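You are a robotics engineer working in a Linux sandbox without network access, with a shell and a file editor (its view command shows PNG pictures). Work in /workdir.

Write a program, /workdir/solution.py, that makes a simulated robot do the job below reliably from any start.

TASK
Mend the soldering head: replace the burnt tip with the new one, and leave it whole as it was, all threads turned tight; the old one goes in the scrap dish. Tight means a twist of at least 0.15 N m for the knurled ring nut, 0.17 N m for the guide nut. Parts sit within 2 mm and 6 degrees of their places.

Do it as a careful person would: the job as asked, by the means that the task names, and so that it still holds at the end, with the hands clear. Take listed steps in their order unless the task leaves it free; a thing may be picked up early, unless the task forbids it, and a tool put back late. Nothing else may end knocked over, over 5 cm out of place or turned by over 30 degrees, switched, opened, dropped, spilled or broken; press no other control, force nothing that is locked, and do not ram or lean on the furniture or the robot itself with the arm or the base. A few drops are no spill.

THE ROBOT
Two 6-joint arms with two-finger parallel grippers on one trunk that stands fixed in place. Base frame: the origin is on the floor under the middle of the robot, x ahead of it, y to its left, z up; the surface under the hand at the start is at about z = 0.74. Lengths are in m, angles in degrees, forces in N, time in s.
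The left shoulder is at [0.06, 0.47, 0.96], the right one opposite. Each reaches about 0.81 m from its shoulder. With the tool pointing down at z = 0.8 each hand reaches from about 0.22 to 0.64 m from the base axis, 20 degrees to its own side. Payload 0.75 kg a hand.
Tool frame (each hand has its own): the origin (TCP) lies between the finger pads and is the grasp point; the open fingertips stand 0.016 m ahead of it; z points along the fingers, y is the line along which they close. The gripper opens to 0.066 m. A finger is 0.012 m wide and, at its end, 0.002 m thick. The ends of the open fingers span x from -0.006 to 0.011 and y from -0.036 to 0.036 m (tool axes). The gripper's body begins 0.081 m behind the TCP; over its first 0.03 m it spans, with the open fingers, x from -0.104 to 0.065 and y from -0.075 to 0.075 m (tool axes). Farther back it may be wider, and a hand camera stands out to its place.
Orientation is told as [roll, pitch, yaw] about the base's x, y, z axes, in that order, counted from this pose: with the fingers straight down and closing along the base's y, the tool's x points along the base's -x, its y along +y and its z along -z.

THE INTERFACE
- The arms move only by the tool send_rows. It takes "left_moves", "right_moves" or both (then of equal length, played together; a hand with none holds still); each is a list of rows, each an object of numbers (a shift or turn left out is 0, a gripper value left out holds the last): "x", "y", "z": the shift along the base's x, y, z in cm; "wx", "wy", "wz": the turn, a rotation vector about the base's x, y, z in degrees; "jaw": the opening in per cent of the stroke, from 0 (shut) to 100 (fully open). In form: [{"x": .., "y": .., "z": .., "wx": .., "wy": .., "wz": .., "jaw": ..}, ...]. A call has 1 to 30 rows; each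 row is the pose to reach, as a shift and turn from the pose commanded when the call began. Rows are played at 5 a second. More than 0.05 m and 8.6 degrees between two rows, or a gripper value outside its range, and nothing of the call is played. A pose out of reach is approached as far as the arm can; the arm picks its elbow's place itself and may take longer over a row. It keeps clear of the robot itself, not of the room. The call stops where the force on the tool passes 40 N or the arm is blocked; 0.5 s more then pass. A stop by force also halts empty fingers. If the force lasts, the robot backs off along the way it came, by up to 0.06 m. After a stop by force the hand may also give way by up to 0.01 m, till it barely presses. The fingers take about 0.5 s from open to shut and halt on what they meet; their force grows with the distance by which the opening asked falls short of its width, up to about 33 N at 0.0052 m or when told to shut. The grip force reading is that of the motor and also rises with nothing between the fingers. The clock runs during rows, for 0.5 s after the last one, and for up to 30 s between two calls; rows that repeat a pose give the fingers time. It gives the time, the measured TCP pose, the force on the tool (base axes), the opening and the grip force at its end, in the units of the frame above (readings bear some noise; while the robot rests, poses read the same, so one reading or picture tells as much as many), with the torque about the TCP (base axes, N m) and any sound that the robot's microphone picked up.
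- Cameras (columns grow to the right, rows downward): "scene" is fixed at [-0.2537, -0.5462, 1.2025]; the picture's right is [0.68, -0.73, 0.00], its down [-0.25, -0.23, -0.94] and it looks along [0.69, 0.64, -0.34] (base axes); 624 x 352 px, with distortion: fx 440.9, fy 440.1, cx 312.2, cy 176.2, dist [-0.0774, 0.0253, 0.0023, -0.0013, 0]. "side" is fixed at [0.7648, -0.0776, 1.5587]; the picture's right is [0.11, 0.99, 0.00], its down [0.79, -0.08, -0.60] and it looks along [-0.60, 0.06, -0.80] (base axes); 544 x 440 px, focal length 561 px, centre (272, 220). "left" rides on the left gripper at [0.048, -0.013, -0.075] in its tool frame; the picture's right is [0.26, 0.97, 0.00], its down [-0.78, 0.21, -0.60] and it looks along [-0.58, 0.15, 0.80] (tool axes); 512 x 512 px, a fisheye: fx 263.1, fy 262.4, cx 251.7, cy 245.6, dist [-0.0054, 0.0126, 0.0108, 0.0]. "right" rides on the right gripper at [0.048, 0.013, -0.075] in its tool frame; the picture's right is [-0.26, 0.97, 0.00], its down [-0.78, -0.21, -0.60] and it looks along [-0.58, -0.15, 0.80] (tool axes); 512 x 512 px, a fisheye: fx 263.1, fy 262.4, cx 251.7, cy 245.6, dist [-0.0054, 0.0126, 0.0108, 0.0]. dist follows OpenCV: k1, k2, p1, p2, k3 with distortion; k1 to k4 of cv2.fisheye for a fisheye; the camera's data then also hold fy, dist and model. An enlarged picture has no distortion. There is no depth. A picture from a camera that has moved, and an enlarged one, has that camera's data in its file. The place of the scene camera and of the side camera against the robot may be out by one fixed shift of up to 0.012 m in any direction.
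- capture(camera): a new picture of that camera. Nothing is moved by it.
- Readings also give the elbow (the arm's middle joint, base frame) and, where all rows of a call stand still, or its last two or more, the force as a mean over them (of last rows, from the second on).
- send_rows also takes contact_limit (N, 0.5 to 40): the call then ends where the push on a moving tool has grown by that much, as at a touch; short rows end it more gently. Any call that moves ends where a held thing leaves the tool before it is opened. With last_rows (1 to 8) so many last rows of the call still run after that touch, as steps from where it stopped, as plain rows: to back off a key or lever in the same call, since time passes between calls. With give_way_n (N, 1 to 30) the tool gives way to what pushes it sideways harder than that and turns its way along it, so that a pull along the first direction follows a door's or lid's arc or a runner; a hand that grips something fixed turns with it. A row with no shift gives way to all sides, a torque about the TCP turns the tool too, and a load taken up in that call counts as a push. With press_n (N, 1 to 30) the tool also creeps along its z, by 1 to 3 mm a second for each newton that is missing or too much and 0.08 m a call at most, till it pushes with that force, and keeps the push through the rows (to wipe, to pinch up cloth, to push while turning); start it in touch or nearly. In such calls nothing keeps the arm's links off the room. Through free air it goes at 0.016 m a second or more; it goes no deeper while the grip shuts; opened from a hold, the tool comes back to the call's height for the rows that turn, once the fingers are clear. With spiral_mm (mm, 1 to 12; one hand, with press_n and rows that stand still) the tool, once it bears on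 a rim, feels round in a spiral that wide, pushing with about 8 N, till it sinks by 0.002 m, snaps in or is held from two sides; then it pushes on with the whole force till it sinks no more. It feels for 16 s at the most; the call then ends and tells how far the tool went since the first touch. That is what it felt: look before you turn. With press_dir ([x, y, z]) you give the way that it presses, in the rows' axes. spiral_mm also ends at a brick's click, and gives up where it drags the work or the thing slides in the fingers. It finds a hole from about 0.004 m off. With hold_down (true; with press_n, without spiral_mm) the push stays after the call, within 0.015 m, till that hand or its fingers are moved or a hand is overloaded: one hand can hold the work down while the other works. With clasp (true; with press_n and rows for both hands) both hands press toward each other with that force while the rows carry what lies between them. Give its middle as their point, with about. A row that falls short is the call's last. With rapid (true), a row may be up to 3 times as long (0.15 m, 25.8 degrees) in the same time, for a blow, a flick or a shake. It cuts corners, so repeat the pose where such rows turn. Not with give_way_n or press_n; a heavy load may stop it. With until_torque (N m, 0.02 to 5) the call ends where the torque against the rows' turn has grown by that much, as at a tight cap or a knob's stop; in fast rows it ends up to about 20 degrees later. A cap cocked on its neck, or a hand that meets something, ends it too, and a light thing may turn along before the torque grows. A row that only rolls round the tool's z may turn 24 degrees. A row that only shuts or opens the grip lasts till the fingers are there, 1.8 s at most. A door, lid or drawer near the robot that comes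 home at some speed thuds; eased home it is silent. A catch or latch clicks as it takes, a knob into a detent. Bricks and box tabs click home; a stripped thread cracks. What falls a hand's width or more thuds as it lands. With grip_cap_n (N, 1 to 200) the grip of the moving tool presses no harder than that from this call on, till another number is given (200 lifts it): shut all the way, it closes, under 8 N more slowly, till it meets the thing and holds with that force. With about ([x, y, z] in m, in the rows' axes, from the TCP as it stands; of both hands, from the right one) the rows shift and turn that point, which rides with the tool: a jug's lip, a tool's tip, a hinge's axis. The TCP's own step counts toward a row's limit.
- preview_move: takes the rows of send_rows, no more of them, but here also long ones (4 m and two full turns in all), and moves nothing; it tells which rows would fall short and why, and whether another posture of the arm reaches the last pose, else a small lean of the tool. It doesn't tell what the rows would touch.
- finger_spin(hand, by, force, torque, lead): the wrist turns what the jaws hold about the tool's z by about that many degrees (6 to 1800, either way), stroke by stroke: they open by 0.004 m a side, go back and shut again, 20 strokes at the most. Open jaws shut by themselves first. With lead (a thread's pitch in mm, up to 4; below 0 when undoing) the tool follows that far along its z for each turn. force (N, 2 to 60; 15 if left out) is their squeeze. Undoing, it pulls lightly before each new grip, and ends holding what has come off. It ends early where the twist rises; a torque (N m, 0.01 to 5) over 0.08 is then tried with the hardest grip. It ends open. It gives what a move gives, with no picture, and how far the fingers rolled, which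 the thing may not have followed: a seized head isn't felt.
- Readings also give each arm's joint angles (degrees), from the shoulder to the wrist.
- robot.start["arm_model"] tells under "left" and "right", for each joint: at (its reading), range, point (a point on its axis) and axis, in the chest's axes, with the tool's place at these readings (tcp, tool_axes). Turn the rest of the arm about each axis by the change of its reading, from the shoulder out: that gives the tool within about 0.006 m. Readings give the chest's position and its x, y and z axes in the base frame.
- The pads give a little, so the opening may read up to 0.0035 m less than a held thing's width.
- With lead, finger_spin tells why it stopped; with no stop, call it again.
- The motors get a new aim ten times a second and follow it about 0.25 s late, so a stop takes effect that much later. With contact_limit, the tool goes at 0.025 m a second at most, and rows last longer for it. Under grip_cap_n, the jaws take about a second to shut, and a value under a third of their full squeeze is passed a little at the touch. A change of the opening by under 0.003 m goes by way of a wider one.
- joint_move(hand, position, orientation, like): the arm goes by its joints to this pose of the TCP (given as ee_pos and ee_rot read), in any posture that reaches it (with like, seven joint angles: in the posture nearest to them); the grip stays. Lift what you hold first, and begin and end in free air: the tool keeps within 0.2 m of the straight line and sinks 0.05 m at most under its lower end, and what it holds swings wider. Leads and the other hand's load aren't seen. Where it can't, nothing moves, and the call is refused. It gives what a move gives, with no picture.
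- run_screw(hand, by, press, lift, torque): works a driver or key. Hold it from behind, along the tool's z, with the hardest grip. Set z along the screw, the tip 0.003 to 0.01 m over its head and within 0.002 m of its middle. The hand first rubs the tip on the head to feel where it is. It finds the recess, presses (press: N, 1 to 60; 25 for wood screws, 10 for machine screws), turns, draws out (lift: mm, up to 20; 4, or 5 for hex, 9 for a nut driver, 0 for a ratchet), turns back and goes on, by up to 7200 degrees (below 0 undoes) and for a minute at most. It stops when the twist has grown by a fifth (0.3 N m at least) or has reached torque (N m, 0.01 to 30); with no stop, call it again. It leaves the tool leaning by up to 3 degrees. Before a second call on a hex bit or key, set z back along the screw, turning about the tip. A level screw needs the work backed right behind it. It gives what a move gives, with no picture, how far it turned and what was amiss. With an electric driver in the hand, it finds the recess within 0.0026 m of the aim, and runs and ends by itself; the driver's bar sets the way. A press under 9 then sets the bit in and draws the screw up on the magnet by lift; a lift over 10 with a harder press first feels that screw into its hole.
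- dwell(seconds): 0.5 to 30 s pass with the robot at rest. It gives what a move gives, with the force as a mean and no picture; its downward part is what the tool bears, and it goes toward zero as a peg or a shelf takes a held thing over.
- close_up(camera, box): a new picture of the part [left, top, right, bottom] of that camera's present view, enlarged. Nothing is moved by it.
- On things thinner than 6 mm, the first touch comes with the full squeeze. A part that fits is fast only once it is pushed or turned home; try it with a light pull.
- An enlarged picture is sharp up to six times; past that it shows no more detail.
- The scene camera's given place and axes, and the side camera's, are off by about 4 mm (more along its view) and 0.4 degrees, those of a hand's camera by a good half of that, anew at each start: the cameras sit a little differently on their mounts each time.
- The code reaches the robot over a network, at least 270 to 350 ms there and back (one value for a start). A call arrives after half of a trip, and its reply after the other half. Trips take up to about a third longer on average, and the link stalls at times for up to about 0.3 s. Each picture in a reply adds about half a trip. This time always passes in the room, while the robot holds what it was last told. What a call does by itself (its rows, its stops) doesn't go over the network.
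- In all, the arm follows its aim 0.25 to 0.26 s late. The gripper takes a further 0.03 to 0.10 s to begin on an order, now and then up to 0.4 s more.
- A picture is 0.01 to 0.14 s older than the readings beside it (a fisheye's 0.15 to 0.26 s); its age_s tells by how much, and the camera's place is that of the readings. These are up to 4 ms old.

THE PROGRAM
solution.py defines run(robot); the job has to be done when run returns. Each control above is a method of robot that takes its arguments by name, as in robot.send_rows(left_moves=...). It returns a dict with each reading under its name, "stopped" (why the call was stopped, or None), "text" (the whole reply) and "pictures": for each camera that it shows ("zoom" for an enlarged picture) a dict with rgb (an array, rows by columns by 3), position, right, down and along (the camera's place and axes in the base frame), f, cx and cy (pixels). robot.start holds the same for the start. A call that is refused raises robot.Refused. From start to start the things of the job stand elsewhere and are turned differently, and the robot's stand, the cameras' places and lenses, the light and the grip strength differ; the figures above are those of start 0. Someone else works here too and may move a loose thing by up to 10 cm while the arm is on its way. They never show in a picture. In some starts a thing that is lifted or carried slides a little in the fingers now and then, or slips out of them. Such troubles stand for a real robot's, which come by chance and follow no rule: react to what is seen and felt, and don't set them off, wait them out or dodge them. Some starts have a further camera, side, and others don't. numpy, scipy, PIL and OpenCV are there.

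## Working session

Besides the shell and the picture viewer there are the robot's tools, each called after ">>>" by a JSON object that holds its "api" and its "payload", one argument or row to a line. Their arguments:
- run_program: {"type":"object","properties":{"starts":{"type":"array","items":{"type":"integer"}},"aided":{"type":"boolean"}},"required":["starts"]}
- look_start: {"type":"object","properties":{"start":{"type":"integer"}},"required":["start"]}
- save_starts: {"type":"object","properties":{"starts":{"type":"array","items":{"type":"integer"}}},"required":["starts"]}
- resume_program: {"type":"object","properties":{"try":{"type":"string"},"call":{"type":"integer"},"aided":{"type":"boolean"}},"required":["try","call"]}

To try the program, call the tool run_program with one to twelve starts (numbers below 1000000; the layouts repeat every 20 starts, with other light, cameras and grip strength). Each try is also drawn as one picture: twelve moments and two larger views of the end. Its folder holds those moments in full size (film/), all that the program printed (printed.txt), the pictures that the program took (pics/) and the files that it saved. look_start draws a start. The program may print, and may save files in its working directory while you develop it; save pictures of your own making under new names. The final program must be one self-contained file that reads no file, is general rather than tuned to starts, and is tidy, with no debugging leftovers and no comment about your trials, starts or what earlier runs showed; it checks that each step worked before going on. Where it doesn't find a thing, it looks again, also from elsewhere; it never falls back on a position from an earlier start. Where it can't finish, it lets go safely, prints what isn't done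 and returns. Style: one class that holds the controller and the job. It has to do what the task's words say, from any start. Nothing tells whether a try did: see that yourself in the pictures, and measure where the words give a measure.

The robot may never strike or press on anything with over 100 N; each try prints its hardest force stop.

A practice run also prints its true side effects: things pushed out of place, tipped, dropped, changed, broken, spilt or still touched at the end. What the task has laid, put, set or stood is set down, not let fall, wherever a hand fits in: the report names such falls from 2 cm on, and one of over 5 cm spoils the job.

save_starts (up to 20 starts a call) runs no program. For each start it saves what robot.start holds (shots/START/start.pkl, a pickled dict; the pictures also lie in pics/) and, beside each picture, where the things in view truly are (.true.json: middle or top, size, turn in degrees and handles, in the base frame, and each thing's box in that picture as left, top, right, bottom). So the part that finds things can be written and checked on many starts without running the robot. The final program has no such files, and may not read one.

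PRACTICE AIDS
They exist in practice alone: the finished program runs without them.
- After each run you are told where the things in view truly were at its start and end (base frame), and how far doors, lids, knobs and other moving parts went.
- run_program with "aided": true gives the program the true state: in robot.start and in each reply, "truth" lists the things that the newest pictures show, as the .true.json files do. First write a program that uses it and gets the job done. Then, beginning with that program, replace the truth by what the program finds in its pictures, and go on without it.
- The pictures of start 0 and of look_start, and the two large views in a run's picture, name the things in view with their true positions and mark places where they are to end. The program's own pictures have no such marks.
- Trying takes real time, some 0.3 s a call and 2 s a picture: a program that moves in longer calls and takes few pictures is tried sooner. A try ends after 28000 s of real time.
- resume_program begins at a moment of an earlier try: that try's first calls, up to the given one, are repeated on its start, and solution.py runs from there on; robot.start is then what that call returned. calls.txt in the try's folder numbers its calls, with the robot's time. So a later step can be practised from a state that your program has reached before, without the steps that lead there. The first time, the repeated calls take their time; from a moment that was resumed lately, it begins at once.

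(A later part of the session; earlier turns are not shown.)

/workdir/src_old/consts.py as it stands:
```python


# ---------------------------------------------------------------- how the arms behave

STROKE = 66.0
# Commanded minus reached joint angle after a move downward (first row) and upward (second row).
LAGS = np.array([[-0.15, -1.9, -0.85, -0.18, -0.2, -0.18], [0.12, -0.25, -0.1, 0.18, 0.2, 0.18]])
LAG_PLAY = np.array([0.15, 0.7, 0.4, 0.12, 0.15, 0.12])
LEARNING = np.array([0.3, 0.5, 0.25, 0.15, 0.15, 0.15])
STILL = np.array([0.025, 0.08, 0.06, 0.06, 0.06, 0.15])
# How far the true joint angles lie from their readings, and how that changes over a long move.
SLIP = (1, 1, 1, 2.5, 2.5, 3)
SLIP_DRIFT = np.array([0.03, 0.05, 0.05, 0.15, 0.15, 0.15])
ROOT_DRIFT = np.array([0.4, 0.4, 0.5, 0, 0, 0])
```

```bash
cd /workdir && ls && wc -l src/*.py && cat src/geom.py src/vision.py
```

```text
__pycache__
build.py
bundle.py
bundle2.pkl
bundle2.py
core.py
dev.py
devlib.py
exp1.py
exp10.py
exp11.py
exp12.py
exp2.py
exp3.py
exp4.py
exp5.py
exp6.py
exp7.py
exp8.py
exp9.py
fingG.pkl
kitmodel.py
mont.py
par004.pkl
pics
poses004.pkl
runs
shots
solution.py
src
src_old
start0
t1.py
t10.py
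t11.py
t12.py
t13.py
t14.py
t2.py
t3.py
t4.py
t5.py
t6.py
t7.py
t8.py
t9.py
tri.py
true006.pkl
v
   19 src/consts.py
  336 src/ctrl.py
  233 src/geom.py
  441 src/job.py
   41 src/kin.py
   74 src/kit.py
    4 src/main.py
  206 src/vision.py
 1354 total
import math
from types import SimpleNamespace as Record

import cv2
import numpy as np
from scipy.linalg import block_diag
from scipy.spatial.transform import Rotation

# Lengths are in mm, angles in degrees unless named otherwise; a pose is a 4 x 4 matrix.
EX, EY, EZ = np.eye(3)


# ---------------------------------------------------------------- poses

def unit(v):
    return v / np.maximum(np.linalg.norm(v, axis=-1, keepdims=True), 1e-12)


def pose(place=(0, 0, 0), turn=(0, 0, 0)):
    """Pose from a position and a rotation vector (or matrix)."""
    m = np.eye(4)
    turn = np.array(turn, float)
    m[:3, :3] = turn if turn.ndim == 2 else cv2.Rodrigues(np.radians(turn))[0]
    m[:3, 3] = place
    return m


def inverse(m):
    return pose(-m[:3, :3].T @ m[:3, 3], m[:3, :3].T)


def apply(m, points):
    return np.asarray(points, float) @ m[:3, :3].T + m[:3, 3]


def turn_of(m):
    return Rotation.from_matrix(m[:3, :3]).as_rotvec(degrees=True)


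def about(point, turn, shift=(0, 0, 0)):
    """Turn about a point, then shift."""
    m = pose(turn=turn)
    m[:3, 3] = np.add(point, shift) - m[:3, :3] @ np.asarray(point, float)
    return m


def difference(a, b):
    """Shift and turn that lead from pose a to pose b."""
    return np.r_[b[:3, 3] - a[:3, 3], turn_of(b @ inverse(a))]


def offset(a, b, pivot):
    """Shift of the pivot and turn that lead from pose a to pose b, in a's own axes."""
    step = inverse(a) @ b
    return np.r_[apply(step, pivot) - pivot, turn_of(step)]


def adjoint(m):
    """Turns a small shift and turn, told in the axes of a pose, into those of its parent."""
    axes = m[:3, :3]
    return np.block([[axes, np.radians(np.cross(m[:3, 3], axes.T).T)], [np.zeros((3, 3)), axes]])


def stepped(place, steps, pivot):
    """Copies of a pose, each shifted and turned about the pivot by one of the steps (own axes)."""
    moves = np.tile(np.eye(4), (len(steps), 1, 1))
    moves[:, :3, :3] = Rotation.from_rotvec(steps[:, 3:], degrees=True).as_matrix()
    moves[:, :3, 3] = pivot + steps[:, :3] - moves[:, :3, :3] @ pivot
    return place @ moves


def spun(place, angles=range(0, 360, 15)):
    """Copies of a pose, turned about its own z axis."""
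    return [place @ pose(turn=angle * EZ) for angle in angles]


def raised(place, lift):
    return pose(lift * EZ) @ place


def between(a, b, share):
    way = difference(a, b) * share
    return about(a[:3, 3], way[3:], way[:3]) @ a


def eased(count):
    """Shares of a way, in about that many steps, that set off and end softly."""
    count = max(math.ceil(count), 1)
    return 0.5 - 0.5 * np.cos(np.pi * np.arange(1, count + 1) / count)


def swing(a, b):
    """Shortest turn that takes direction a to direction b."""
    axis = np.cross(unit(a), unit(b))
    return unit(axis) * math.degrees(math.atan2(np.linalg.norm(axis), unit(a) @ unit(b)))


def lean_of(m):
    """Angle between the z axis of a pose and the vertical line."""
    return math.degrees(math.acos(min(1.0, abs(m[2, 2]))))


def heading_of(m):
    """Bearing of the x axis of a pose."""
    return math.degrees(math.atan2(m[1, 0], m[0, 0]))


def wrap(angle):
    return (angle + 180.0) % 360.0 - 180.0


# ---------------------------------------------------------------- solids and their outlines

def box(x, y, z, bevel=0.0, top=None, creases=True):
    """Block with the given spans; `top` gives other x and y spans for its upper face."""
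    spans = np.array([(x, y), top or (x, y)], float) + [bevel, -bevel]
    heights = (z[0] + bevel, z[1] - bevel)
    corners = np.array([[[(spans[k, 0, i], spans[k, 1, j], heights[k]) for k in (0, 1)]
                         for j in (0, 1)] for i in (0, 1)])
    faces = np.array([np.take(corners, side, axis).reshape(4, 3) for axis in range(3) for side in (0, 1)])
    normals = unit(np.cross(faces[:, 3] - faces[:, 0], faces[:, 2] - faces[:, 1]))
    normals *= np.sign(((faces[:, 0] - corners.mean((0, 1, 2))) * normals).sum(1))[:, None]
    edges, sides = [], []
    for axis in range(3):
        first, second = (k for k in range(3) if k != axis)
        for a in (0, 1):
            for b in (0, 1):
                edges.append(np.moveaxis(corners, axis, 2)[a, b])
                sides.append((2 * first + a, 2 * second + b))
    return Record(kind="box", frame=np.eye(4), normals=normals, levels=(faces[:, 0] * normals).sum(1),
                  edges=np.array(edges), sides=np.array(sides), bevel=bevel,
                  creases=creases and not bevel)


def lathe(profile, rims=(), at=(0, 0, 0), axis=EZ):
    """Turned solid: profile and rims are (radius, height) pairs; rims are its visible circles."""
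    return Record(kind="lathe", frame=pose(at, swing(EZ, np.array(axis, float))),
                  profile=np.array(profile, float).reshape(-1, 2), rims=rims)


def rod(a, b, radius):
    span = np.subtract(b, a)
    return lathe([(radius, 0), (radius, np.linalg.norm(span))], at=a, axis=span)


def box_lines(solid, eye):
    """Edges of a block that face the eye; of a rounded one only its contour."""
    facing = (solid.normals @ eye > solid.levels)[solid.sides].sum(1)
    shown = (facing == 1) | ((facing == 2) & solid.creases)
    edges = solid.edges[shown]
    out = unit(np.cross(edges[:, 1] - edges[:, 0], eye - edges[:, 0]))
    out *= np.sign((out * solid.normals[solid.sides[shown]].sum(1)).sum(1))[:, None]
    return list(edges + solid.bevel * out[:, None])


def lathe_lines(solid, eye):
    """Contour lines and rim circles of a turned solid."""
    lines = []
    reach, bearing = math.hypot(eye[0], eye[1]), math.atan2(eye[1], eye[0])
    for (r0, z0), (r1, z1) in zip(solid.profile, solid.profile[1:]):
        if z1 - z0 < 0.7:
            continue
        cosine = (r0 + (r1 - r0) * (eye[2] - z0) / (z1 - z0)) / max(reach, 1e-6)
        if abs(cosine) < 1:
            for side in (-1, 1):
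                angle = bearing + side * math.acos(cosine)
                c, s = math.cos(angle), math.sin(angle)
                lines.append([[r0 * c, r0 * s, z0], [r1 * c, r1 * s, z1]])
    for radius, z in solid.rims:
        angle = np.linspace(0, 2 * np.pi, 49 if radius > 4 else 25)
        radius = radius * 3 / (2 + math.cos(angle[1] / 2))
        ring = np.c_[radius * np.cos(angle), radius * np.sin(angle), np.full(len(angle), z)]
        lines.extend(np.stack([ring[:-1], ring[1:]], axis=1))
    return lines


def lines_of(solids, eye):
    """Line pieces (n x 2 x 3) that the solids show to the eye, and the solid of each."""
    lines, owner = [], []
    for index, solid in enumerate(solids):
        seen_from = apply(inverse(solid.frame), eye)
        own = (box_lines if solid.kind == "box" else lathe_lines)(solid, seen_from)
        if own:
            lines.append(apply(solid.frame, own))
            owner += [index] * len(own)
    return np.concatenate(lines), np.array(owner)


def hidden(points, eye, solids, inset=0.12):
    """Which points have a solid between themselves and the eye."""
    blocked = np.zeros(len(points), bool)
    for solid in solids:
        back = inverse(solid.frame)
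        start = apply(back, points)
        ray = apply(back, eye) - start
        ray[np.abs(ray) < 1e-9] = 1e-9
        if solid.kind == "box":
            rate = ray @ solid.normals.T + 1e-9
            t = (solid.levels + 0.55 * solid.bevel - inset - start @ solid.normals.T) / rate
            blocked |= np.where(rate < 0, t, 0).max(1).clip(0) < np.where(rate > 0, t, 1).min(1)
            continue
        for (r0, z0), (r1, z1) in zip(solid.profile, solid.profile[1:]):
            if z1 - z0 <= 2 * inset:
                continue
            t0, t1 = (z0 + inset - start[:, 2]) / ray[:, 2], (z1 - inset - start[:, 2]) / ray[:, 2]
            enter, leave = np.maximum(np.minimum(t0, t1), 0), np.minimum(np.maximum(t0, t1), 1)
            slope = (r1 - r0) / (z1 - z0)
            radius, growth = r0 - inset + slope * (start[:, 2] - z0), slope * ray[:, 2]
            a = (ray[:, :2] ** 2).sum(1) - growth ** 2
            b = (ray[:, :2] * start[:, :2]).sum(1) - radius * growth
            c = (start[:, :2] ** 2).sum(1) - radius ** 2
            nearest = np.clip(-b / np.where(np.abs(a) < 1e-9, 1e-9, a), enter, leave)
            for t in (enter, nearest, leave):
                blocked |= (enter < leave) & (a * t * t + 2 * b * t + c < 0)
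    return blocked


def clearance(points, solids):
    """Lower bound of the distance of each point from the solids."""
    least = np.full(len(points), np.inf)
    for solid in solids:
        own = apply(inverse(solid.frame), points)
        if solid.kind == "box":
            least = np.minimum(least, (own @ solid.normals.T - solid.levels).max(1) - solid.bevel)
            continue
        radius, z = np.hypot(own[:, 0], own[:, 1]), own[:, 2]
        for (r0, z0), (r1, z1) in zip(solid.profile, solid.profile[1:]):
            least = np.minimum(least, np.maximum(radius - max(r0, r1), np.maximum(z0 - z, z - z1)))
    return least


def lattice(xs, ys, zs=(0,)):
    return np.stack(np.meshgrid(xs, ys, zs), -1).reshape(-1, 3).astype(float)


# ---------------------------------------------------------------- pictures

def view_of(picture):
    """A picture with its lens; points are given to it in the camera's own axes."""
    rgb = np.asarray(picture["rgb"], np.float32)
    axes = np.array([picture["right"], picture["down"], picture["along"]], float).T
    told = pose(np.array(picture["position"]) * 1000, Rotation.from_matrix(axes).as_matrix())
    return Record(rgb=rgb, smooth=cv2.GaussianBlur(rgb, (0, 0), 0.7), told=told, maps={},
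                  grain=0.7 if picture.get("model") else 1.0,
                  size=np.array(rgb.shape[1::-1]), model=picture.get("model"), dist=picture.get("dist"),
                  focal=np.array([picture["f"], picture.get("fy", picture["f"])]),
                  centre=np.array([picture["cx"], picture["cy"]]) - 0.5)


def project(view, points):
    """Pixels of points in camera axes; what lies behind the lens goes far outside."""
    points = np.asarray(points, float)
    flat, depth = points[..., :2], points[..., 2:]
    k = view.dist
    if view.model == "fisheye":
        radius = np.maximum(np.linalg.norm(flat, axis=-1, keepdims=True), 1e-9)
        angle = np.arctan2(radius, depth)
        a2 = angle * angle
        plane = flat / radius * angle * (1 + a2 * (k[0] + a2 * (k[1] + a2 * (k[2] + a2 * k[3]))))
    else:
        plane = flat / np.maximum(depth, 1e-3)
        if view.model == "radial":
            u, v = plane[..., :1], plane[..., 1:]
            r2 = np.minimum(u * u + v * v, 1.5)
            plane = plane * (1 + r2 * (k[0] + r2 * (k[1] + r2 * k[4]))) + np.concatenate(
                [2 * k[2] * u * v + k[3] * (r2 + 2 * u * u), k[2] * (r2 + 2 * v * v) + 2 * k[3] * u * v], -1)
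    return np.clip(plane * view.focal + view.centre, -1e4, 1e4)


def in_picture(view, pixels, margin=3):
    """Which pixels lie in the usable part of a picture."""
    good = ((pixels > margin) & (pixels < view.size - 1 - margin)).all(-1)
    if view.model == "fisheye":
        good &= np.linalg.norm(pixels - view.centre, axis=-1) < 1.02 * view.focal[0]
    return good


def outline(view, place, solids, others=(), spacing=4.0):
    """Visible edge points of solids whose frame has the pose `place` in camera axes.

    `others` are (pose, solids) pairs of things that may stand in front of them.
    """
    eye = inverse(place)[:3, 3]
    lines, owner = lines_of(solids, eye)
    span = lines[:, 1] - lines[:, 0]
    near = unit(lines - eye)
    seen = np.linalg.norm(near[:, 1] - near[:, 0], axis=1) * view.focal[0] / spacing
    marks = np.r_[0, np.cumsum(np.minimum(seen, 300))]
    steps = np.arange(0.5, marks[-1])
    line = np.searchsorted(marks, steps) - 1
    share = (steps - marks[line]) / (marks[line + 1] - marks[line])
    points = lines[line, 0] + span[line] * share[:, None]
    pixels = project(view, apply(place, points))
    keep = np.flatnonzero(in_picture(view, pixels))
    keep = keep[~hidden(points[keep], eye, solids)]
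    for other_place, other in others:
        into = inverse(other_place)
        keep = keep[~hidden(apply(into @ place, points[keep]), into[:3, 3], other)]
    points, pixels, line = points[keep], pixels[keep], line[keep]
    tangents = unit(span[line])
    along = unit(project(view, apply(place, points + 0.1 * tangents)) - pixels)
    return Record(points=points, tangents=tangents, pixels=pixels, normals=along[:, ::-1] * [1, -1],
                  owner=owner[line])


def thinned(edge, most=120):
    few = slice(None, None, 1 + len(edge.points) // most)
    return Record(**{name: values[few] for name, values in vars(edge).items()})


def find_edges(view, edge, reach, count=4):
    """For each outline point, the offsets and strengths of the best picture edges across it."""
    offsets = np.arange(-reach - 1.0, reach + 1.01, 0.5)
    across = edge.pixels[:, None] + offsets[None, :, None] * edge.normals[:, None]
    along = (edge.normals[:, ::-1] * [1, -1])[:, None]
    colours = sum(cv2.remap(view.smooth, (across + side * along).astype(np.float32), None, cv2.INTER_CUBIC,
                            borderMode=cv2.BORDER_REPLICATE) for side in (-1.3, 0, 1.3)) / 3
    slope = np.linalg.norm(colours[:, 2:] - colours[:, :-2], axis=2) / math.sqrt(3)
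    before, middle, after = slope[:, :-2], slope[:, 1:-1], slope[:, 2:]
    peaks = np.where((middle >= before) & (middle > after) & in_picture(view, across[:, 2:-2], 1), middle, 0)
    fine = offsets[2:-2] + 0.25 * (after - before) / np.maximum(2 * middle - before - after, 1e-3)
    best = np.argsort(-peaks, axis=1)[:, :count]
    return np.take_along_axis(fine, best, 1), np.take_along_axis(peaks, best, 1)


def match(misses, strengths, blur):
    """Expected miss and trust of each outline point, given the picture edges near it."""
    vote = np.minimum(np.maximum(strengths - 1.5, 0), 14) * np.exp(-0.5 * (misses / blur) ** 2)
    total = vote.sum(1)
    return (vote * misses).sum(1) / np.maximum(total, 1e-9), total / (total + 3.0)


def fit_pose(view, start, expected, doubt, body, others):
    """Pose in camera axes, near `start`, at which a body's outline lies on the picture's edges.

    `doubt` is the covariance of the body's shift and turn, in its own axes, around `expected`.
    """
    place, stiffness = start, np.linalg.inv(doubt)
    nudges = np.r_[np.zeros((1, 6)), np.eye(6) * 0.01]
    for blur in (2.5, 1.5, 1.0, view.grain, view.grain):
        edge = outline(view, place, body.solids, others, max(3.0, 1.5 * blur))
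        if len(edge.points) < 8:
            return Record(place=place, agreement=0.0, points=len(edge.points), doubt=doubt)
        offsets, strengths = find_edges(view, edge, math.ceil(2.5 * blur))
        for _ in range(4):
            moved = np.array([((project(view, apply(near, edge.points)) - edge.pixels) * edge.normals).sum(1)
                              for near in stepped(place, nudges, body.middle)])
            slopes = (moved[1:] - moved[0]).T / 0.01
            miss, trust = match(offsets - moved[0][:, None], strengths, blur)
            weighted = slopes.T * trust / (4 * blur ** 2)
            information = stiffness + weighted @ slopes
            step = np.linalg.solve(information, weighted @ miss - stiffness @ offset(expected, place, body.middle))
            place = place @ about(body.middle, step[3:], step[:3])
    return Record(place=place, agreement=np.mean(trust * (np.abs(miss) < 1.2 * blur)), points=len(miss),
                  doubt=np.linalg.inv(information))


def edge_maps(view, blur):
    """For eight directions, how much edge of that direction lies near each pixel."""
    if not view.maps:
        dx = cv2.Sobel(view.smooth, cv2.CV_32F, 1, 0) / 8
        dy = cv2.Sobel(view.smooth, cv2.CV_32F, 0, 1) / 8
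        xx, yy, xy = (dx * dx).mean(2), (dy * dy).mean(2), (dx * dy).mean(2)
        strength = np.clip((np.sqrt(xx + yy) - 2.0) / 5.0, 0, 1)
        doubled = np.arctan2(2 * xy, xx - yy)
        fits = (np.maximum(np.cos(doubled - np.float32(k * np.pi / 4)), 0) for k in range(8))
        view.maps[0] = [strength * (fit * fit * fit - 0.21) for fit in fits]
    if blur not in view.maps:
        view.maps[blur] = np.array([cv2.GaussianBlur(sharp, (0, 0), blur) for sharp in view.maps[0]])
    return view.maps[blur]


def edge_scores(view, blur, places, edge):
    """How well edge points agree with the picture for each of many poses in camera axes."""
    maps, scores = edge_maps(view, blur), []
    for chunk in np.array_split(places, 1 + len(places) * len(edge.points) // 100000):
        turns = chunk[:, :3, :3].transpose(0, 2, 1)
        spots = edge.points @ turns + chunk[:, None, :3, 3]
        pixels = project(view, spots)
        along = project(view, spots + edge.tangents @ turns) - pixels
        direction = np.rint(np.arctan2(-along[..., 0], along[..., 1]) * 8 / np.pi).astype(int) % 8
        at = np.rint(np.clip(pixels, 0, view.size - 1)).astype(int)
        scores.append((maps[direction, at[..., 1], at[..., 0]] * in_picture(view, pixels)).sum(1))
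    return np.concatenate(scores)


def track(view, expected, doubt, body, others):
    """Finds a body near its expected pose: by trying poses within the doubt, then by fitting."""
    edge = outline(view, expected, body.solids, others, 6)
    if len(edge.points) < 6:
        return Record(place=expected, agreement=0.0, points=0, doubt=doubt)
    edge = thinned(edge)
    root = np.linalg.cholesky(doubt).T
    shifts = [project(view, apply(near, edge.points)) - edge.pixels for near in stepped(expected, root, body.middle)]
    spread = math.sqrt(np.square((shifts * edge.normals).sum(2)).sum(0).mean())
    random, best, scale = np.random.default_rng(0), np.zeros((1, 6)), 1.3
    while spread * scale > 2.5:
        count = 2500 if spread * scale > 8 else 600
        tried = np.r_[best, best[random.integers(len(best), size=count)] + scale * random.normal(size=(count, 6))]
        blur = 5 if spread * scale > 16 else 3 if spread * scale > 6 else 2
        scores = edge_scores(view, blur, stepped(expected, tried @ root, body.middle), edge)
        scores -= 0.01 * scores.max() * np.square(tried).sum(1)
        best, scale = tried[np.argsort(-scores)[:8]], scale * 0.35
    start = stepped(expected, best[:1] @ root, body.middle)[0]
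    return fit_pose(view, start, expected, doubt, body, others)


def search(view, back, places, tile, step, doubt, body, others):
    """Best fit of a body that lies near one of the places, each standing for a level square tile.

    `back` leads from the axes of the places to those of the camera.
    """
    across = np.arange(-tile / 2, tile / 2, step) + step / 2
    shifts = np.array([back @ pose(shift) for shift in lattice(across, across)])
    found = []
    for place in places:
        edge = outline(view, back @ place, body.solids, others, 6)
        if len(edge.points) > 10:
            few = thinned(edge)
            scores = edge_scores(view, 3, shifts @ place, few) * math.sqrt(len(edge.points)) / len(few.points)
            found.append((scores.max(), shifts[scores.argmax()] @ place))
    found.sort(key=lambda pair: -pair[0])
    fits = [track(view, place, doubt, body, others) for _, place in found[:6]]
    return max(fits, key=lambda fit: fit.agreement * fit.points ** 0.25, default=None)


def red_patch(view, back, around, reach=320, step=2):
    """Pose and sides of the largest red rectangle on the level plane through a point, and its fill."""
    across = np.arange(-reach, reach, step)
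    pixels = project(view, apply(back, around + lattice(across, across))).reshape(len(across), -1, 2)
    red, green, blue = cv2.remap(view.smooth, pixels.astype(np.float32), None, cv2.INTER_LINEAR).transpose(2, 0, 1)
    mask = (red - 2 * green + blue > 0.13 * (red + green + blue)) & (red > 1.25 * blue + 10) & in_picture(view, pixels)
    mask = cv2.morphologyEx(mask.astype(np.uint8), cv2.MORPH_OPEN, np.ones((2, 2), np.uint8))
    contours = cv2.findContours(mask, cv2.RETR_EXTERNAL, cv2.CHAIN_APPROX_SIMPLE)[0]
    if not contours:
        return None
    middle, sides, angle = cv2.minAreaRect(max(contours, key=cv2.contourArea))
    place = pose(around + np.r_[np.array(middle) * step - reach, 0], (angle + 90 * (sides[0] < sides[1])) * EZ)
    return Record(place=place, sides=np.sort(sides)[::-1] * step)
```

```bash
cd /workdir && cat src/kin.py src/kit.py src/consts.py
```

```text
# ---------------------------------------------------------------- arm geometry

def chain_of(model, chest):
    """The six moving joints of an arm, with its tool's pose at their given readings."""
    moving = [k for k, axis in enumerate(model["axis"]) if np.any(axis)]
    take = lambda name: np.array(model[name], float)[moving]
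    axes = Rotation.from_matrix(np.array(model["tool_axes"]).T).as_matrix()
    return Record(moving=moving, at=take("at"), range=take("range"), axes=unit(take("axis")),
                  points=take("point") * 1000 + chest, tool=pose(np.array(model["tcp"]) * 1000 + chest, axes))


def forward(chain, joints, slopes=False):
    """Tool pose at these joint angles; with `slopes` also its shift and turn per degree."""
    m, columns = np.eye(4), []
    for point, axis, angle in zip(chain.points, chain.axes, joints - chain.at):
        columns.append((apply(m, point), m[:3, :3] @ axis))
        m = m @ about(point, axis * angle)
    m = m @ chain.tool
    if not slopes:
        return m
    points, axes = np.array(columns).transpose(1, 0, 2)
    return m, np.c_[np.radians(np.cross(axes, m[:3, 3] - points)), axes].T


def solve(chain, goal, joints):
    """Joint angles near `joints` that bring the tool to `goal`, and what is left of the way."""
    weights = np.array([1, 1, 1, 3, 3, 3.0])
    for _ in range(40):
        tool, slopes = forward(chain, joints, True)
        miss, slopes = difference(tool, goal) * weights, slopes * weights[:, None]
        if np.linalg.norm(miss) < 0.005:
            break
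        step = np.linalg.solve(slopes.T @ slopes + 0.01 * np.eye(6), slopes.T @ miss)
        joints = joints + step * min(1.0, 15 / max(np.abs(step).max(), 1e-9))
        joints[2] = max(joints[2], STRAIGHT_ELBOW)
    return joints, np.linalg.norm(miss)


STRAIGHT_ELBOW = 14.0


# ---------------------------------------------------------------- the kit and the hand
# The board and the stand have their origin on the floor, under the soldering head's axis.

STUD = np.array([0.0, -70.0, 0.0])
HOLDER = np.array([72.0, 165.0, 0.0])
NEW_TIP_BLOCK = np.array([50.0, -180.0, 0.0])
TABLE_TOP, BOARD_TOP, PAD_TOP = 740.0, 748.0, 751.0
OVERHEAD = 925.0    # what moves above this height passes over the whole kit


def block_with_hole(at, radius):
    return [box((at[0] - 20, at[0] + 20), (at[1] - 20, at[1] + 20), (BOARD_TOP, 762)),
            lathe([], [(radius, 762)], at)]


BOARD = [
    box((-109.8, 109.8), (-279.7, 240), (TABLE_TOP, BOARD_TOP), 1.1),
    box((-90.4, 34.4), (110.1, 220.2), (BOARD_TOP, 750.8)),      # pad
    *block_with_hole(HOLDER, 8.3),
    *block_with_hole(NEW_TIP_BLOCK, 6.7),
]
STAND = [
    box((-54, 54), (-83.9, 83.9), (BOARD_TOP, 761.6), 1.0),      # base
    box((-18.95, 18.95), (-24.7, 24.7), (757, 804), 1.25),       # body of the head
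    box((19.35, 26.8), (-29.7, 29.7), (761, 775.5)),             # rails
    box((-26.8, -19.35), (-29.7, 29.7), (761, 775.5)),
    box((-7.75, 7.75), (-79.75, -25), (777.7, 793.6)),           # arm and post of the guide
    box((-7.75, 7.75), (-79.75, -46.35), (793, 847.8)),
    lathe([(9, 804), (9, 818), (5.85, 818), (5.85, 830), (5, 830), (5, 832), (2, 832), (2, 856.6), (1.3, 857.4)],
          [(9, 804), (9, 818), (5, 832)]),                       # collar, thread and heater rod
    lathe([(3, 848), (3, 869), (2, 870)], [(3, 848), (2, 870)], STUD),
    lathe([(2, 848), (2, 854.5), (1, 856)], [(2, 848), (1, 856)], (0, -52, 0)),    # dowel pin
]

# Each loose part has its origin in the middle of its foot.
TIP = [lathe([(6.1, 0.2), (6.1, 1.6), (4.5, 2), (4.5, 44.2), (3.45, 50.6), (0.9, 60)], [(6.1, 0.2)])]
SLEEVE = [lathe([(7.6, 0.2), (7.6, 1.6), (6.2, 2), (6.2, 35.6), (4.8, 36)],
                [(7.6, 0.2), (6.2, 2), (6.2, 35.6), (4.8, 36)])]
RING_NUT = [lathe([(13.1, 0.8), (13.1, 11), (13, 11), (13, 16), (12.5, 16.5)], [(13.1, 0.8), (12.5, 16.5), (6.55, 16.5)])]
GUIDE_NUT = [lathe([(6.9, 0), (6.9, 5.4), (12.5, 5.4), (12.5, 13.5), (11.8, 14)], [(12.5, 5.4), (12.5, 13.5), (3.33, 14.05)])]
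WIRE = [(0, 28.8, 34), (0, 28.8, 52.8), (0, 32.8, 56.6), (0, 46.4, 58.4), (0, 66.7, 48.1)]
GUIDE = [box((-9, 9), (-12, 32), (0, 10)), box((-9, 9), (25.7, 32), (9, 34)),
         lathe([], [(2.3, 10)], (0, 18.1, 0)), lathe([], [(3.3, 10)]), *(rod(a, b, 1.6) for a, b in zip(WIRE, WIRE[1:]))]
DISH = [box((-47, 47), (-32, 32), (0, 4), creases=False),
        *(box((-48, 48), (y - 2, y + 2), (0, 20), 1.0) for y in (-33, 33)),
        *(box((x - 2, x + 2), (-33, 33), (0, 20), 1.0) for x in (-48, 48))]
# The table, and the space behind the board in which the leaflet stands.
SURROUNDINGS = [box((-900, 900), (-900, 900), (600, TABLE_TOP)),
                box((125, 500), (-400, 400), (TABLE_TOP, 1005), top=((284, 500), (-400, 400)))]
# Points on the gripper's body, its camera and the wrist, in the tool frame.
GRIPPER_BODY = np.r_[lattice(np.linspace(-104, 65, 12), np.linspace(-75, 75, 11), (-81, -111)),
                     lattice((35, 62), (-25, 0, 25), (-70,)), lattice((-50, 50), (-50, 50), (-160, -230))]
WRIST = np.array([0.0, 0.0, -200.0])


def fingers(gap, back=-25.0):
    """The two finger wedges in the tool frame, from their tips to `back`."""
    share = (16 - back) / 41
    x = (-1.9 - 14.6 * share, 8.0 + 7.9 * share)
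    y = np.array([-0.1 + 4.1 * share, 1.7 + 18.7 * share]) + gap / 2
    return [box(x, side * y, (back, 16), top=((-1.9, 8.0), side * (gap / 2 + np.array([-0.1, 1.7]))), creases=False)
            for side in (1, -1)]


def finger_points(gap):
    edges = np.concatenate([finger.edges for finger in fingers(gap, -80)])
    return np.linspace(edges[:, 0], edges[:, 1], 13).reshape(-1, 3)


def pointing(heading, lean=0.0):
    """Tool axes with the fingers down, closing across `heading` and leaning out along it."""
    return (pose(turn=heading * EZ) @ pose(turn=-lean * EY))[:3, :3] @ np.diag([-1.0, 1.0, -1.0])


# ---------------------------------------------------------------- how the arms behave

STROKE = 66.0
LONGEST_REACH = 594.0    # from the shoulder to the wrist
PARKED = np.array([10.0, 0, 90, 0, 90, 10])
ROLL = np.eye(6)[5]
# Commanded minus reached joint angle after a move downward (first row) and upward (second row).
LAGS = np.array([[-0.15, -1.9, -0.85, -0.18, -0.2, -0.18], [0.12, -0.25, -0.1, 0.18, 0.2, 0.18]])
LAG_PLAY = np.array([0.15, 0.7, 0.4, 0.12, 0.15, 0.12])
LEARNING = np.array([0.3, 0.5, 0.25, 0.15, 0.15, 0.15])
STILL = np.array([0.025, 0.08, 0.06, 0.06, 0.06, 0.15])
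# How far the true joint angles lie from their readings, and how that changes over a long move.
SLIP = (1, 1, 1, 2.5, 2.5, 3)
SLIP_DRIFT = np.array([0.03, 0.05, 0.05, 0.15, 0.15, 0.15])
ROOT_DRIFT = np.array([0.4, 0.4, 0.5, 0, 0, 0])
# Twist readings (N m) that tell of a nut that meets its seat, and of one that is well past tight.
SNUG, TIGHT = 0.1, 0.3
```

```bash
cd /workdir && cat src/ctrl.py
```

```text
# ---------------------------------------------------------------- the controller and the job

class Trouble(Exception):
    """A step that could not be done."""


class SolderingHeadRepair:
    """Keeps a tree of frames (arms, cameras, things) whose places a Kalman filter takes from pictures."""

    def __init__(self, robot):
        self.robot = robot
        self.frames, self.doubt = [], np.zeros((0, 0))
        self.arms = [self.new_arm(name) for name in ("left", "right")]
        self.board = self.new_frame("board", None, np.eye(4), np.zeros(6), BOARD, (0, 0, 750), large=True)
        self.stand = self.new_frame("stand", self.board, np.eye(4), (1, 1, 0, 0, 0, 1), STAND, (0, -10, 790), True)
        self.dish = self.new_frame("scrap dish", self.board, np.eye(4), np.zeros(6), DISH, 10 * EZ)

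        self.guide_nut = self.new_part("guide nut", GUIDE_NUT, STUD + 858 * EZ, height=14, width=23.2, opening=32,
                                       hold=(0, 0, 13), ledges=(6,), thread=6.0, pitch=1.0, stroke=70,
                                       stances=(-90, 90), shelf=(-60, 145))
        self.guide = self.new_part("wire guide", GUIDE, STUD + 848 * EZ, height=34, width=17.3, opening=32,
                                   hold=(0, 19, 12), ledges=(22, 8), headings=(-90, 90), shelf=(0, 150))
        self.ring_nut = self.new_part("ring nut", RING_NUT, 825 * EZ, height=16, width=23.8, opening=34,
                                      hold=(0, 0, 10.5), ledges=(62.5, 29.5), thread=4.5, pitch=0.75, stroke=180,
                                      stances=range(-180, 180, 30), shelf=(-58, 194))
        self.sleeve = self.new_part("sleeve", SLEEVE, 834 * EZ, height=36, width=11.2, opening=26,
                                    hold=(0, 0, 31), ledges=(67, 52), shelf=(-58, 194))
        self.old_tip, self.new_tip = (
            self.new_part(name, TIP, 832 * EZ, height=60, width=7.5, opening=24, hold=(0, 0, 36), ledges=(25.4,))
            for name in ("burnt tip", "new tip"))
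        self.assume(self.new_tip, self.board, pose(NEW_TIP_BLOCK + BOARD_TOP * EZ), (0.6, 0.6, 0.1, 0.5, 0.5, 0))
        self.parts = [self.guide_nut, self.guide, self.ring_nut, self.sleeve, self.old_tip, self.new_tip]
        self.sense(robot.start)

    # ------------------------------------------------------------ frames and their doubt

    def new_frame(self, name, parent, place, spread, solids=(), middle=(0, 0, 0), large=False):
        frame = Record(name=name, parent=parent, place=place, solids=solids, middle=np.array(middle, float),
                       large=large, chain=None, slot=slice(len(self.doubt), len(self.doubt) + 6))
        self.doubt = block_diag(self.doubt, np.diag(np.square(spread, dtype=float)))
        self.frames.append(frame)
        return frame

    def new_arm(self, name):
        start = self.robot.start
        chain = chain_of(start["arm_model"][name], np.array(start["chest position"]) * 1000)
        root = self.new_frame(f"{name} shoulder", None, np.eye(4), (3, 3, 3, 0, 0, 0))
        arm = self.new_frame(name, root, None, SLIP, middle=(3, 0, 0))
        mount = inverse(chain.tool) @ view_of(start["pictures"][name]).told
        camera = self.new_frame(f"{name} camera", arm, mount, (2, 2, 2, 0.2, 0.2, 0.2))
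        vars(arm).update(chain=chain, camera=camera, told_mount=mount, slip=np.zeros(6), seen_at=chain.at,
                         aim=chain.at, aim_known=False, lags=LAGS.copy(), load=None, parked=False,
                         undoing=-np.sign(chain.axes[5] @ chain.tool[:3, 2]) * ROLL)
        return arm

    def new_part(self, name, solids, home, height, headings=None, thread=0.0, **traits):
        """A part of the head.

        hold: the point that goes between the pads; width, opening: finger gaps on it and round it;
        ledges: heights over its seat at which it may catch going on; shelf: where it waits on the pad;
        headings: the only ones at which a part that is not round can be held;
        thread, pitch: of a nut; stroke, stances: the free turn of the hand, and headings of its middle.
        """
        part = self.new_frame(name, self.stand, pose(home), (0.2, 0.2, 0.1, 0, 0, 0), solids, height / 2 * EZ)
        vars(part).update(traits, home=pose(home), height=height, headings=headings, thread=thread)
        return part

    def where(self, frame):
        """Believed pose of a frame in the base frame; an arm's frame is that of its tool."""
        own = forward(frame.chain, frame.joints + frame.slip) if frame.chain else frame.place
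        return own if frame.parent is None else self.where(frame.parent) @ own

    def slopes(self, frame):
        """How a frame shifts and turns (base axes) with each value that the filter estimates."""
        if frame is None:
            return np.zeros((6, len(self.doubt)))
        slopes = self.slopes(frame.parent)
        if frame.chain:
            tool, own = forward(frame.chain, frame.joints + frame.slip, True)
            slopes[:, frame.slot] = adjoint(pose(tool[:3, 3])) @ own
        else:
            slopes[:, frame.slot] = adjoint(self.where(frame) @ pose(frame.middle))
        return slopes

    def slopes_between(self, frame, other):
        """The same against another frame, in the first one's axes and about its middle."""
        return adjoint(inverse(self.where(frame) @ pose(frame.middle))) @ (self.slopes(frame) - self.slopes(other))

    def revise(self, change):
        for frame in self.frames:
            step = change[frame.slot]
            if frame.chain:
                frame.slip = frame.slip + step
            else:
                frame.place = frame.place @ about(frame.middle, step[3:], step[:3])

    def loosen(self, frame, spread, axes=None):
        """Admits that a frame may have moved by that much, in its own axes or in those of a base pose."""
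        into = np.eye(6) if axes is None else adjoint(inverse(self.where(frame) @ pose(frame.middle)) @ axes)
        self.doubt[frame.slot, frame.slot] += into @ np.diag(np.square(spread)) @ into.T

    def assume(self, frame, parent, place, spread):
        """Puts a frame at a known place of another one, forgetting what was believed of it."""
        frame.parent, frame.place = parent, place
        self.doubt[frame.slot], self.doubt[:, frame.slot] = 0, 0
        self.loosen(frame, spread)

    def attach(self, frame, parent):
        """Lets a frame, where it is, ride on another one."""
        change = np.eye(len(self.doubt))
        change[frame.slot] = self.slopes_between(frame, parent)
        self.doubt = change @ self.doubt @ change.T
        frame.parent, frame.place = parent, inverse(self.where(parent)) @ self.where(frame)

    def spin(self, part, place):
        """Redraws the frame of a round part, turned about its axis so that it has this base pose."""
        turn = inverse(self.where(part)) @ place
        change = np.eye(len(self.doubt))
        change[part.slot, part.slot] = adjoint(inverse(turn))
        self.doubt = change @ self.doubt @ change.T
        part.place = part.place @ turn

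    # ------------------------------------------------------------ readings and moves

    def sense(self, reply):
        for arm in self.arms:
            read = lambda key: np.array(reply[f"{arm.name}_{key}"], float)
            axes = Rotation.from_euler("xyz", read("ee_rot"), degrees=True).as_matrix() @ pointing(0)
            arm.joints = solve(arm.chain, pose(read("ee_pos") * 1000, axes), read("joint angles")[arm.chain.moving])[0]
            arm.gap, arm.force, arm.torque = read("finger_gap") * 1000, read("contact_force"), read("wrist_torque")
            arm.solids = fingers(arm.gap)
        return reply

    def hand(self, arm, joints):
        """True pose of the tool at these joint readings."""
        return arm.parent.place @ forward(arm.chain, joints + arm.slip)

    def joints_for(self, arm, goal, near=None):
        """Joint readings at which the tool truly is at `goal`, else None; without `near`, wrist unflipped."""
        start = PARKED if near is None else near + arm.slip
        joints, miss = solve(arm.chain, inverse(arm.parent.place) @ goal, start)
        joints = joints - arm.slip
        low, high = arm.chain.range.T + [[2], [-2]]
        if near is None:
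            joints[5], low[3:], high[3:] = wrap(joints[5]), (-80, 12, -165), (80, 120, 165)
        return joints if miss < 0.05 and ((low < joints) & (joints < high)).all() else None

    def swing_to(self, arm, joints):
        """Free-air move by the joints; it also makes the commanded pose known."""
        goal = forward(arm.chain, joints)
        angles = Rotation.from_matrix(goal[:3, :3] @ pointing(0)).as_euler("xyz", degrees=True)
        like = np.zeros(7)
        like[arm.chain.moving] = joints
        self.sense(self.robot.joint_move(hand=arm.name, position=(goal[:3, 3] / 1000).tolist(),
                                         orientation=angles.tolist(), like=like.tolist()))
        arm.aim, arm.aim_known = joints.copy(), True

    def regain_aim(self, arm):
        if not arm.aim_known:
            self.swing_to(arm, arm.joints + arm.lags.mean(0))

    def send(self, arm, aims, gaps=None, **options):
        """Plays commanded joint angles, and finger gaps, as rows; returns why they stopped early."""
        steps, last = [], arm.aim
        for aim, gap in zip(aims, gaps or [None] * len(aims)):
            way = difference(forward(arm.chain, last), forward(arm.chain, aim))
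            most = 8.3 if np.any(aim[:5] != last[:5]) else 23.5
            count = math.ceil(max(np.linalg.norm(way[:3]) / 45, np.linalg.norm(way[3:]) / most, 1))
            steps += [(part_way, gap) for part_way in np.linspace(last, aim, count + 1)[1:]]
            last = aim
        for first in range(0, len(steps), 30):
            origin, rows = forward(arm.chain, arm.aim), []
            for aim, gap in steps[first:first + 30]:
                way = difference(origin, forward(arm.chain, aim)) * [0.1, 0.1, 0.1, 1, 1, 1]
                rows.append(dict(zip(("x", "y", "z", "wx", "wy", "wz"), way.tolist())))
                if gap is not None:
                    rows[-1]["jaw"] = 100 * gap / STROKE
            stop = self.sense(self.robot.send_rows(**{f"{arm.name}_moves": rows}, **options))["stopped"]
            arm.aim = aim
            if stop or "press_n" in options:
                arm.aim, arm.aim_known = arm.joints + np.clip(0, *arm.lags), False
            if arm.load and arm.gap < arm.load.width - 4:
                self.lose(arm)
            if stop:
                return stop
        return None

    def follow(self, arm, path, gap=None, free=True):
        """Leads the joints along a path, taking up each one's friction lag where it sets off."""
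        at, lag, aims = arm.joints, arm.aim - arm.joints, []
        way = np.zeros(6, int)
        for joints in path:
            way = np.where(np.abs(joints - at) > STILL, np.sign(joints - at), way).astype(int)
            at = np.where(np.abs(joints - at) > STILL, joints, at)
            aims.append((at, way))
        sets_off = np.array([next((way[k] for _, way in aims if way[k]), 0) for k in range(6)])
        lag_for = lambda way: np.where(way == 0, lag, np.where(way > 0, arm.lags[1], arm.lags[0]))
        aims = [arm.joints + lag_for(sets_off)] + [at + lag_for(np.where(way, way, sets_off)) for at, way in aims]
        before, farthest = arm.joints, aims[-1]
        aims += [farthest, at + arm.lags.mean(0)]
        stop = self.send(arm, aims, [gap] * len(aims))
        if stop:
            raise Trouble(f"the {arm.name} arm was {stop}")
        for k in np.flatnonzero(np.abs(at - before) > 2 * STILL) if free and arm.aim_known else ():
            side = int(way[k] > 0)
            learnt = arm.lags[side, k] + LEARNING[k] * (farthest[k] - arm.joints[k] - arm.lags[side, k])
            arm.lags[side, k] = np.clip(learnt, LAGS[side, k] - LAG_PLAY[k], LAGS[side, k] + LAG_PLAY[k])

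    def glide(self, arm, goal, speed=100.0, gap=None, free=True):
        """Moves the tool on a straight line, setting off and ending softly."""
        start = self.where(arm)
        way = difference(start, goal)
        path = [arm.joints]
        for share in eased(max(7 * np.linalg.norm(way[:3]) / speed, np.linalg.norm(way[3:]) / 5)):
            path.append(self.joints_for(arm, between(start, goal, share), path[-1]))
            if path[-1] is None:
                raise Trouble(f"the {arm.name} hand cannot reach {np.round(goal[:3, 3])}")
        self.follow(arm, path[1:], gap, free)

    def sweep(self, arm, postures, gap=None):
        """Moves through free air from one set of joint angles to the next."""
        path = [arm.joints]
        for joints in postures:
            if joints is None:
                raise Trouble(f"the {arm.name} arm has no posture for its way")
            start = path[-1]
            way = difference(self.hand(arm, start), self.hand(arm, joints))
            count = max(np.linalg.norm(way[:3]) / 27, np.linalg.norm(way[3:]) / 5, np.abs(joints - start).max() / 7)
            path += [start + share * (joints - start) for share in eased(count)]
        self.follow(arm, path[1:], gap)

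    def miss(self, arm, goal, point):
        """Shift that `point` of the tool still has to make, and the turn, to be at `goal`."""
        now = self.where(arm)
        return np.r_[apply(goal, point) - apply(now, point), difference(now, goal)[3:]]

    def nudge(self, arm, goal, point):
        """Brings a point of the tool over its goal with the wrist alone, whose steps are finest."""
        miss = self.miss(arm, goal, point)
        slopes = np.array([self.miss(arm, self.hand(arm, arm.joints + step), point) for step in np.eye(6)[3:]]).T
        weights = np.array([1, 1, 0.05, 0.3, 0.3, 0.3])
        step = np.linalg.lstsq(slopes * weights[:, None], miss * weights, rcond=None)[0]
        step = np.r_[0, 0, 0, step * (np.abs(step) > STILL[3:] / 2)]
        lag = np.where(step > 0, arm.lags[1], arm.lags[0])
        self.send(arm, [np.where(step != 0, arm.joints + step + lag, arm.aim)])

    def settle(self, arm, goal, across, point=(0, 0, 10), height=1.6):
        """Corrects till a point of the tool is that near its goal, asking less with each try."""
        for patience in np.linspace(1, 1.6, 12):
            miss = self.miss(arm, goal, point) / patience
            if np.linalg.norm(miss[:2]) > max(2.2, across) or abs(miss[2]) > height or np.linalg.norm(miss[3:]) > 1:
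                self.glide(arm, goal, 30)
            elif np.linalg.norm(miss[:2]) > across:
                self.nudge(arm, goal, point)
            else:
                return

    def set_gap(self, arm, gap):
        self.send(arm, [arm.aim] * 2, [gap] * 2)

    # ------------------------------------------------------------ seeing

    def picture(self, arm):
        return self.noted(arm, self.robot.capture(camera=arm.name)["pictures"][arm.name])

    def enlarged(self, whole, point, size):
        """Close-up of `size` mm around a point, from the camera that took the whole picture."""
        spot = apply(inverse(self.where(whole.arm.camera)), point)
        half = np.clip(whole.focal[0] * math.atan2(size / 2, np.linalg.norm(spot)), 43, 130)
        u, v = np.clip(project(whole, spot), half, whole.size - half)
        window = [int(u - half), int(v - half), int(u + half), int(v + half)]
        return self.noted(whole.arm, self.robot.close_up(camera=whole.arm.name, box=window)["pictures"]["zoom"])

    def noted(self, arm, picture):
        """View of a hand camera; the farther the arm has moved, the less its calibration is trusted."""
        view = view_of(picture)
        view.arm = arm
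        arm.joints = solve(arm.chain, view.told @ inverse(arm.told_mount), arm.joints)[0]
        moved = 0.03 + min(np.linalg.norm((arm.joints - arm.seen_at) * [1, 1, 1, 0.5, 0.5, 0.2]) / 30, 1.0)
        arm.seen_at = arm.joints
        self.loosen(arm, SLIP_DRIFT * math.sqrt(moved))
        self.loosen(arm.parent, ROOT_DRIFT * math.sqrt(moved))
        return view

    def in_the_way(self, view, body):
        """Poses in camera axes and solids of all that may hide a body."""
        back = inverse(self.where(view.arm.camera))
        things = [(thing, thing.solids) for thing in (self.board, self.stand, self.dish, *self.parts)]
        things += [(arm, fingers(arm.gap, -70)) for arm in self.arms]
        return [(back @ self.where(thing), solids) for thing, solids in things if thing is not body]

    def observe(self, view, body, near=None, least=0.45):
        """Fits a body's outline to a view and, if it agrees, revises all frames by it.

        `near` is its pose in camera axes, where a search has told that already.
        """
        camera = view.arm.camera
        expect = lambda: inverse(self.where(camera)) @ self.where(body)
        slopes = self.slopes_between(body, camera)
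        sight = apply(inverse(expect()), np.zeros(3)) - body.middle
        depth, turn = (0.001, 0.04) if body.large else (0.005, 0.3)
        floor = block_diag(0.06 ** 2 * np.eye(3) + np.outer(sight, sight) * depth ** 2, np.eye(3) * turn ** 2)
        doubt = slopes @ self.doubt @ slopes.T + floor
        others = self.in_the_way(view, body)
        if near is None:
            fit = track(view, expect(), doubt, body, others)
        else:
            fit = fit_pose(view, near, expect(), doubt, body, others)
        miss = offset(expect(), fit.place, body.middle)
        fit.surprise = math.sqrt(miss @ np.linalg.solve(doubt, miss))
        view.fit = fit
        if fit.agreement < least or fit.points < 25 or fit.surprise > 7:
            return False
        gain = self.doubt @ slopes.T @ np.linalg.inv(doubt)
        self.revise(gain @ miss)
        left = offset(expect(), fit.place, body.middle) - (miss - slopes @ gain @ miss)
        self.revise(gain @ left)
        self.doubt = self.doubt - gain @ (doubt - fit.doubt) @ gain.T
        return True

    def look(self, arm):
        """Takes a picture, and from it the hand's place against the board and the stand."""
        view = self.picture(arm)
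        for widening in (1, 3):
            if any([self.observe(view, body) for body in (self.stand, self.board)]):
                return view
            self.loosen(arm, widening * 5 * SLIP_DRIFT)
            self.loosen(self.stand, widening * np.array([2, 2, 0, 0, 0, 1.5]))
        raise Trouble(f"the {arm.name} camera does not see the kit")

    def inspect(self, whole, part):
        """Takes a part's place from a close-up; tells whether it was seen."""
        middle = apply(self.where(part), part.middle)
        return self.observe(self.enlarged(whole, middle, 90 if part.headings else max(50, 1.6 * part.height)), part)
```

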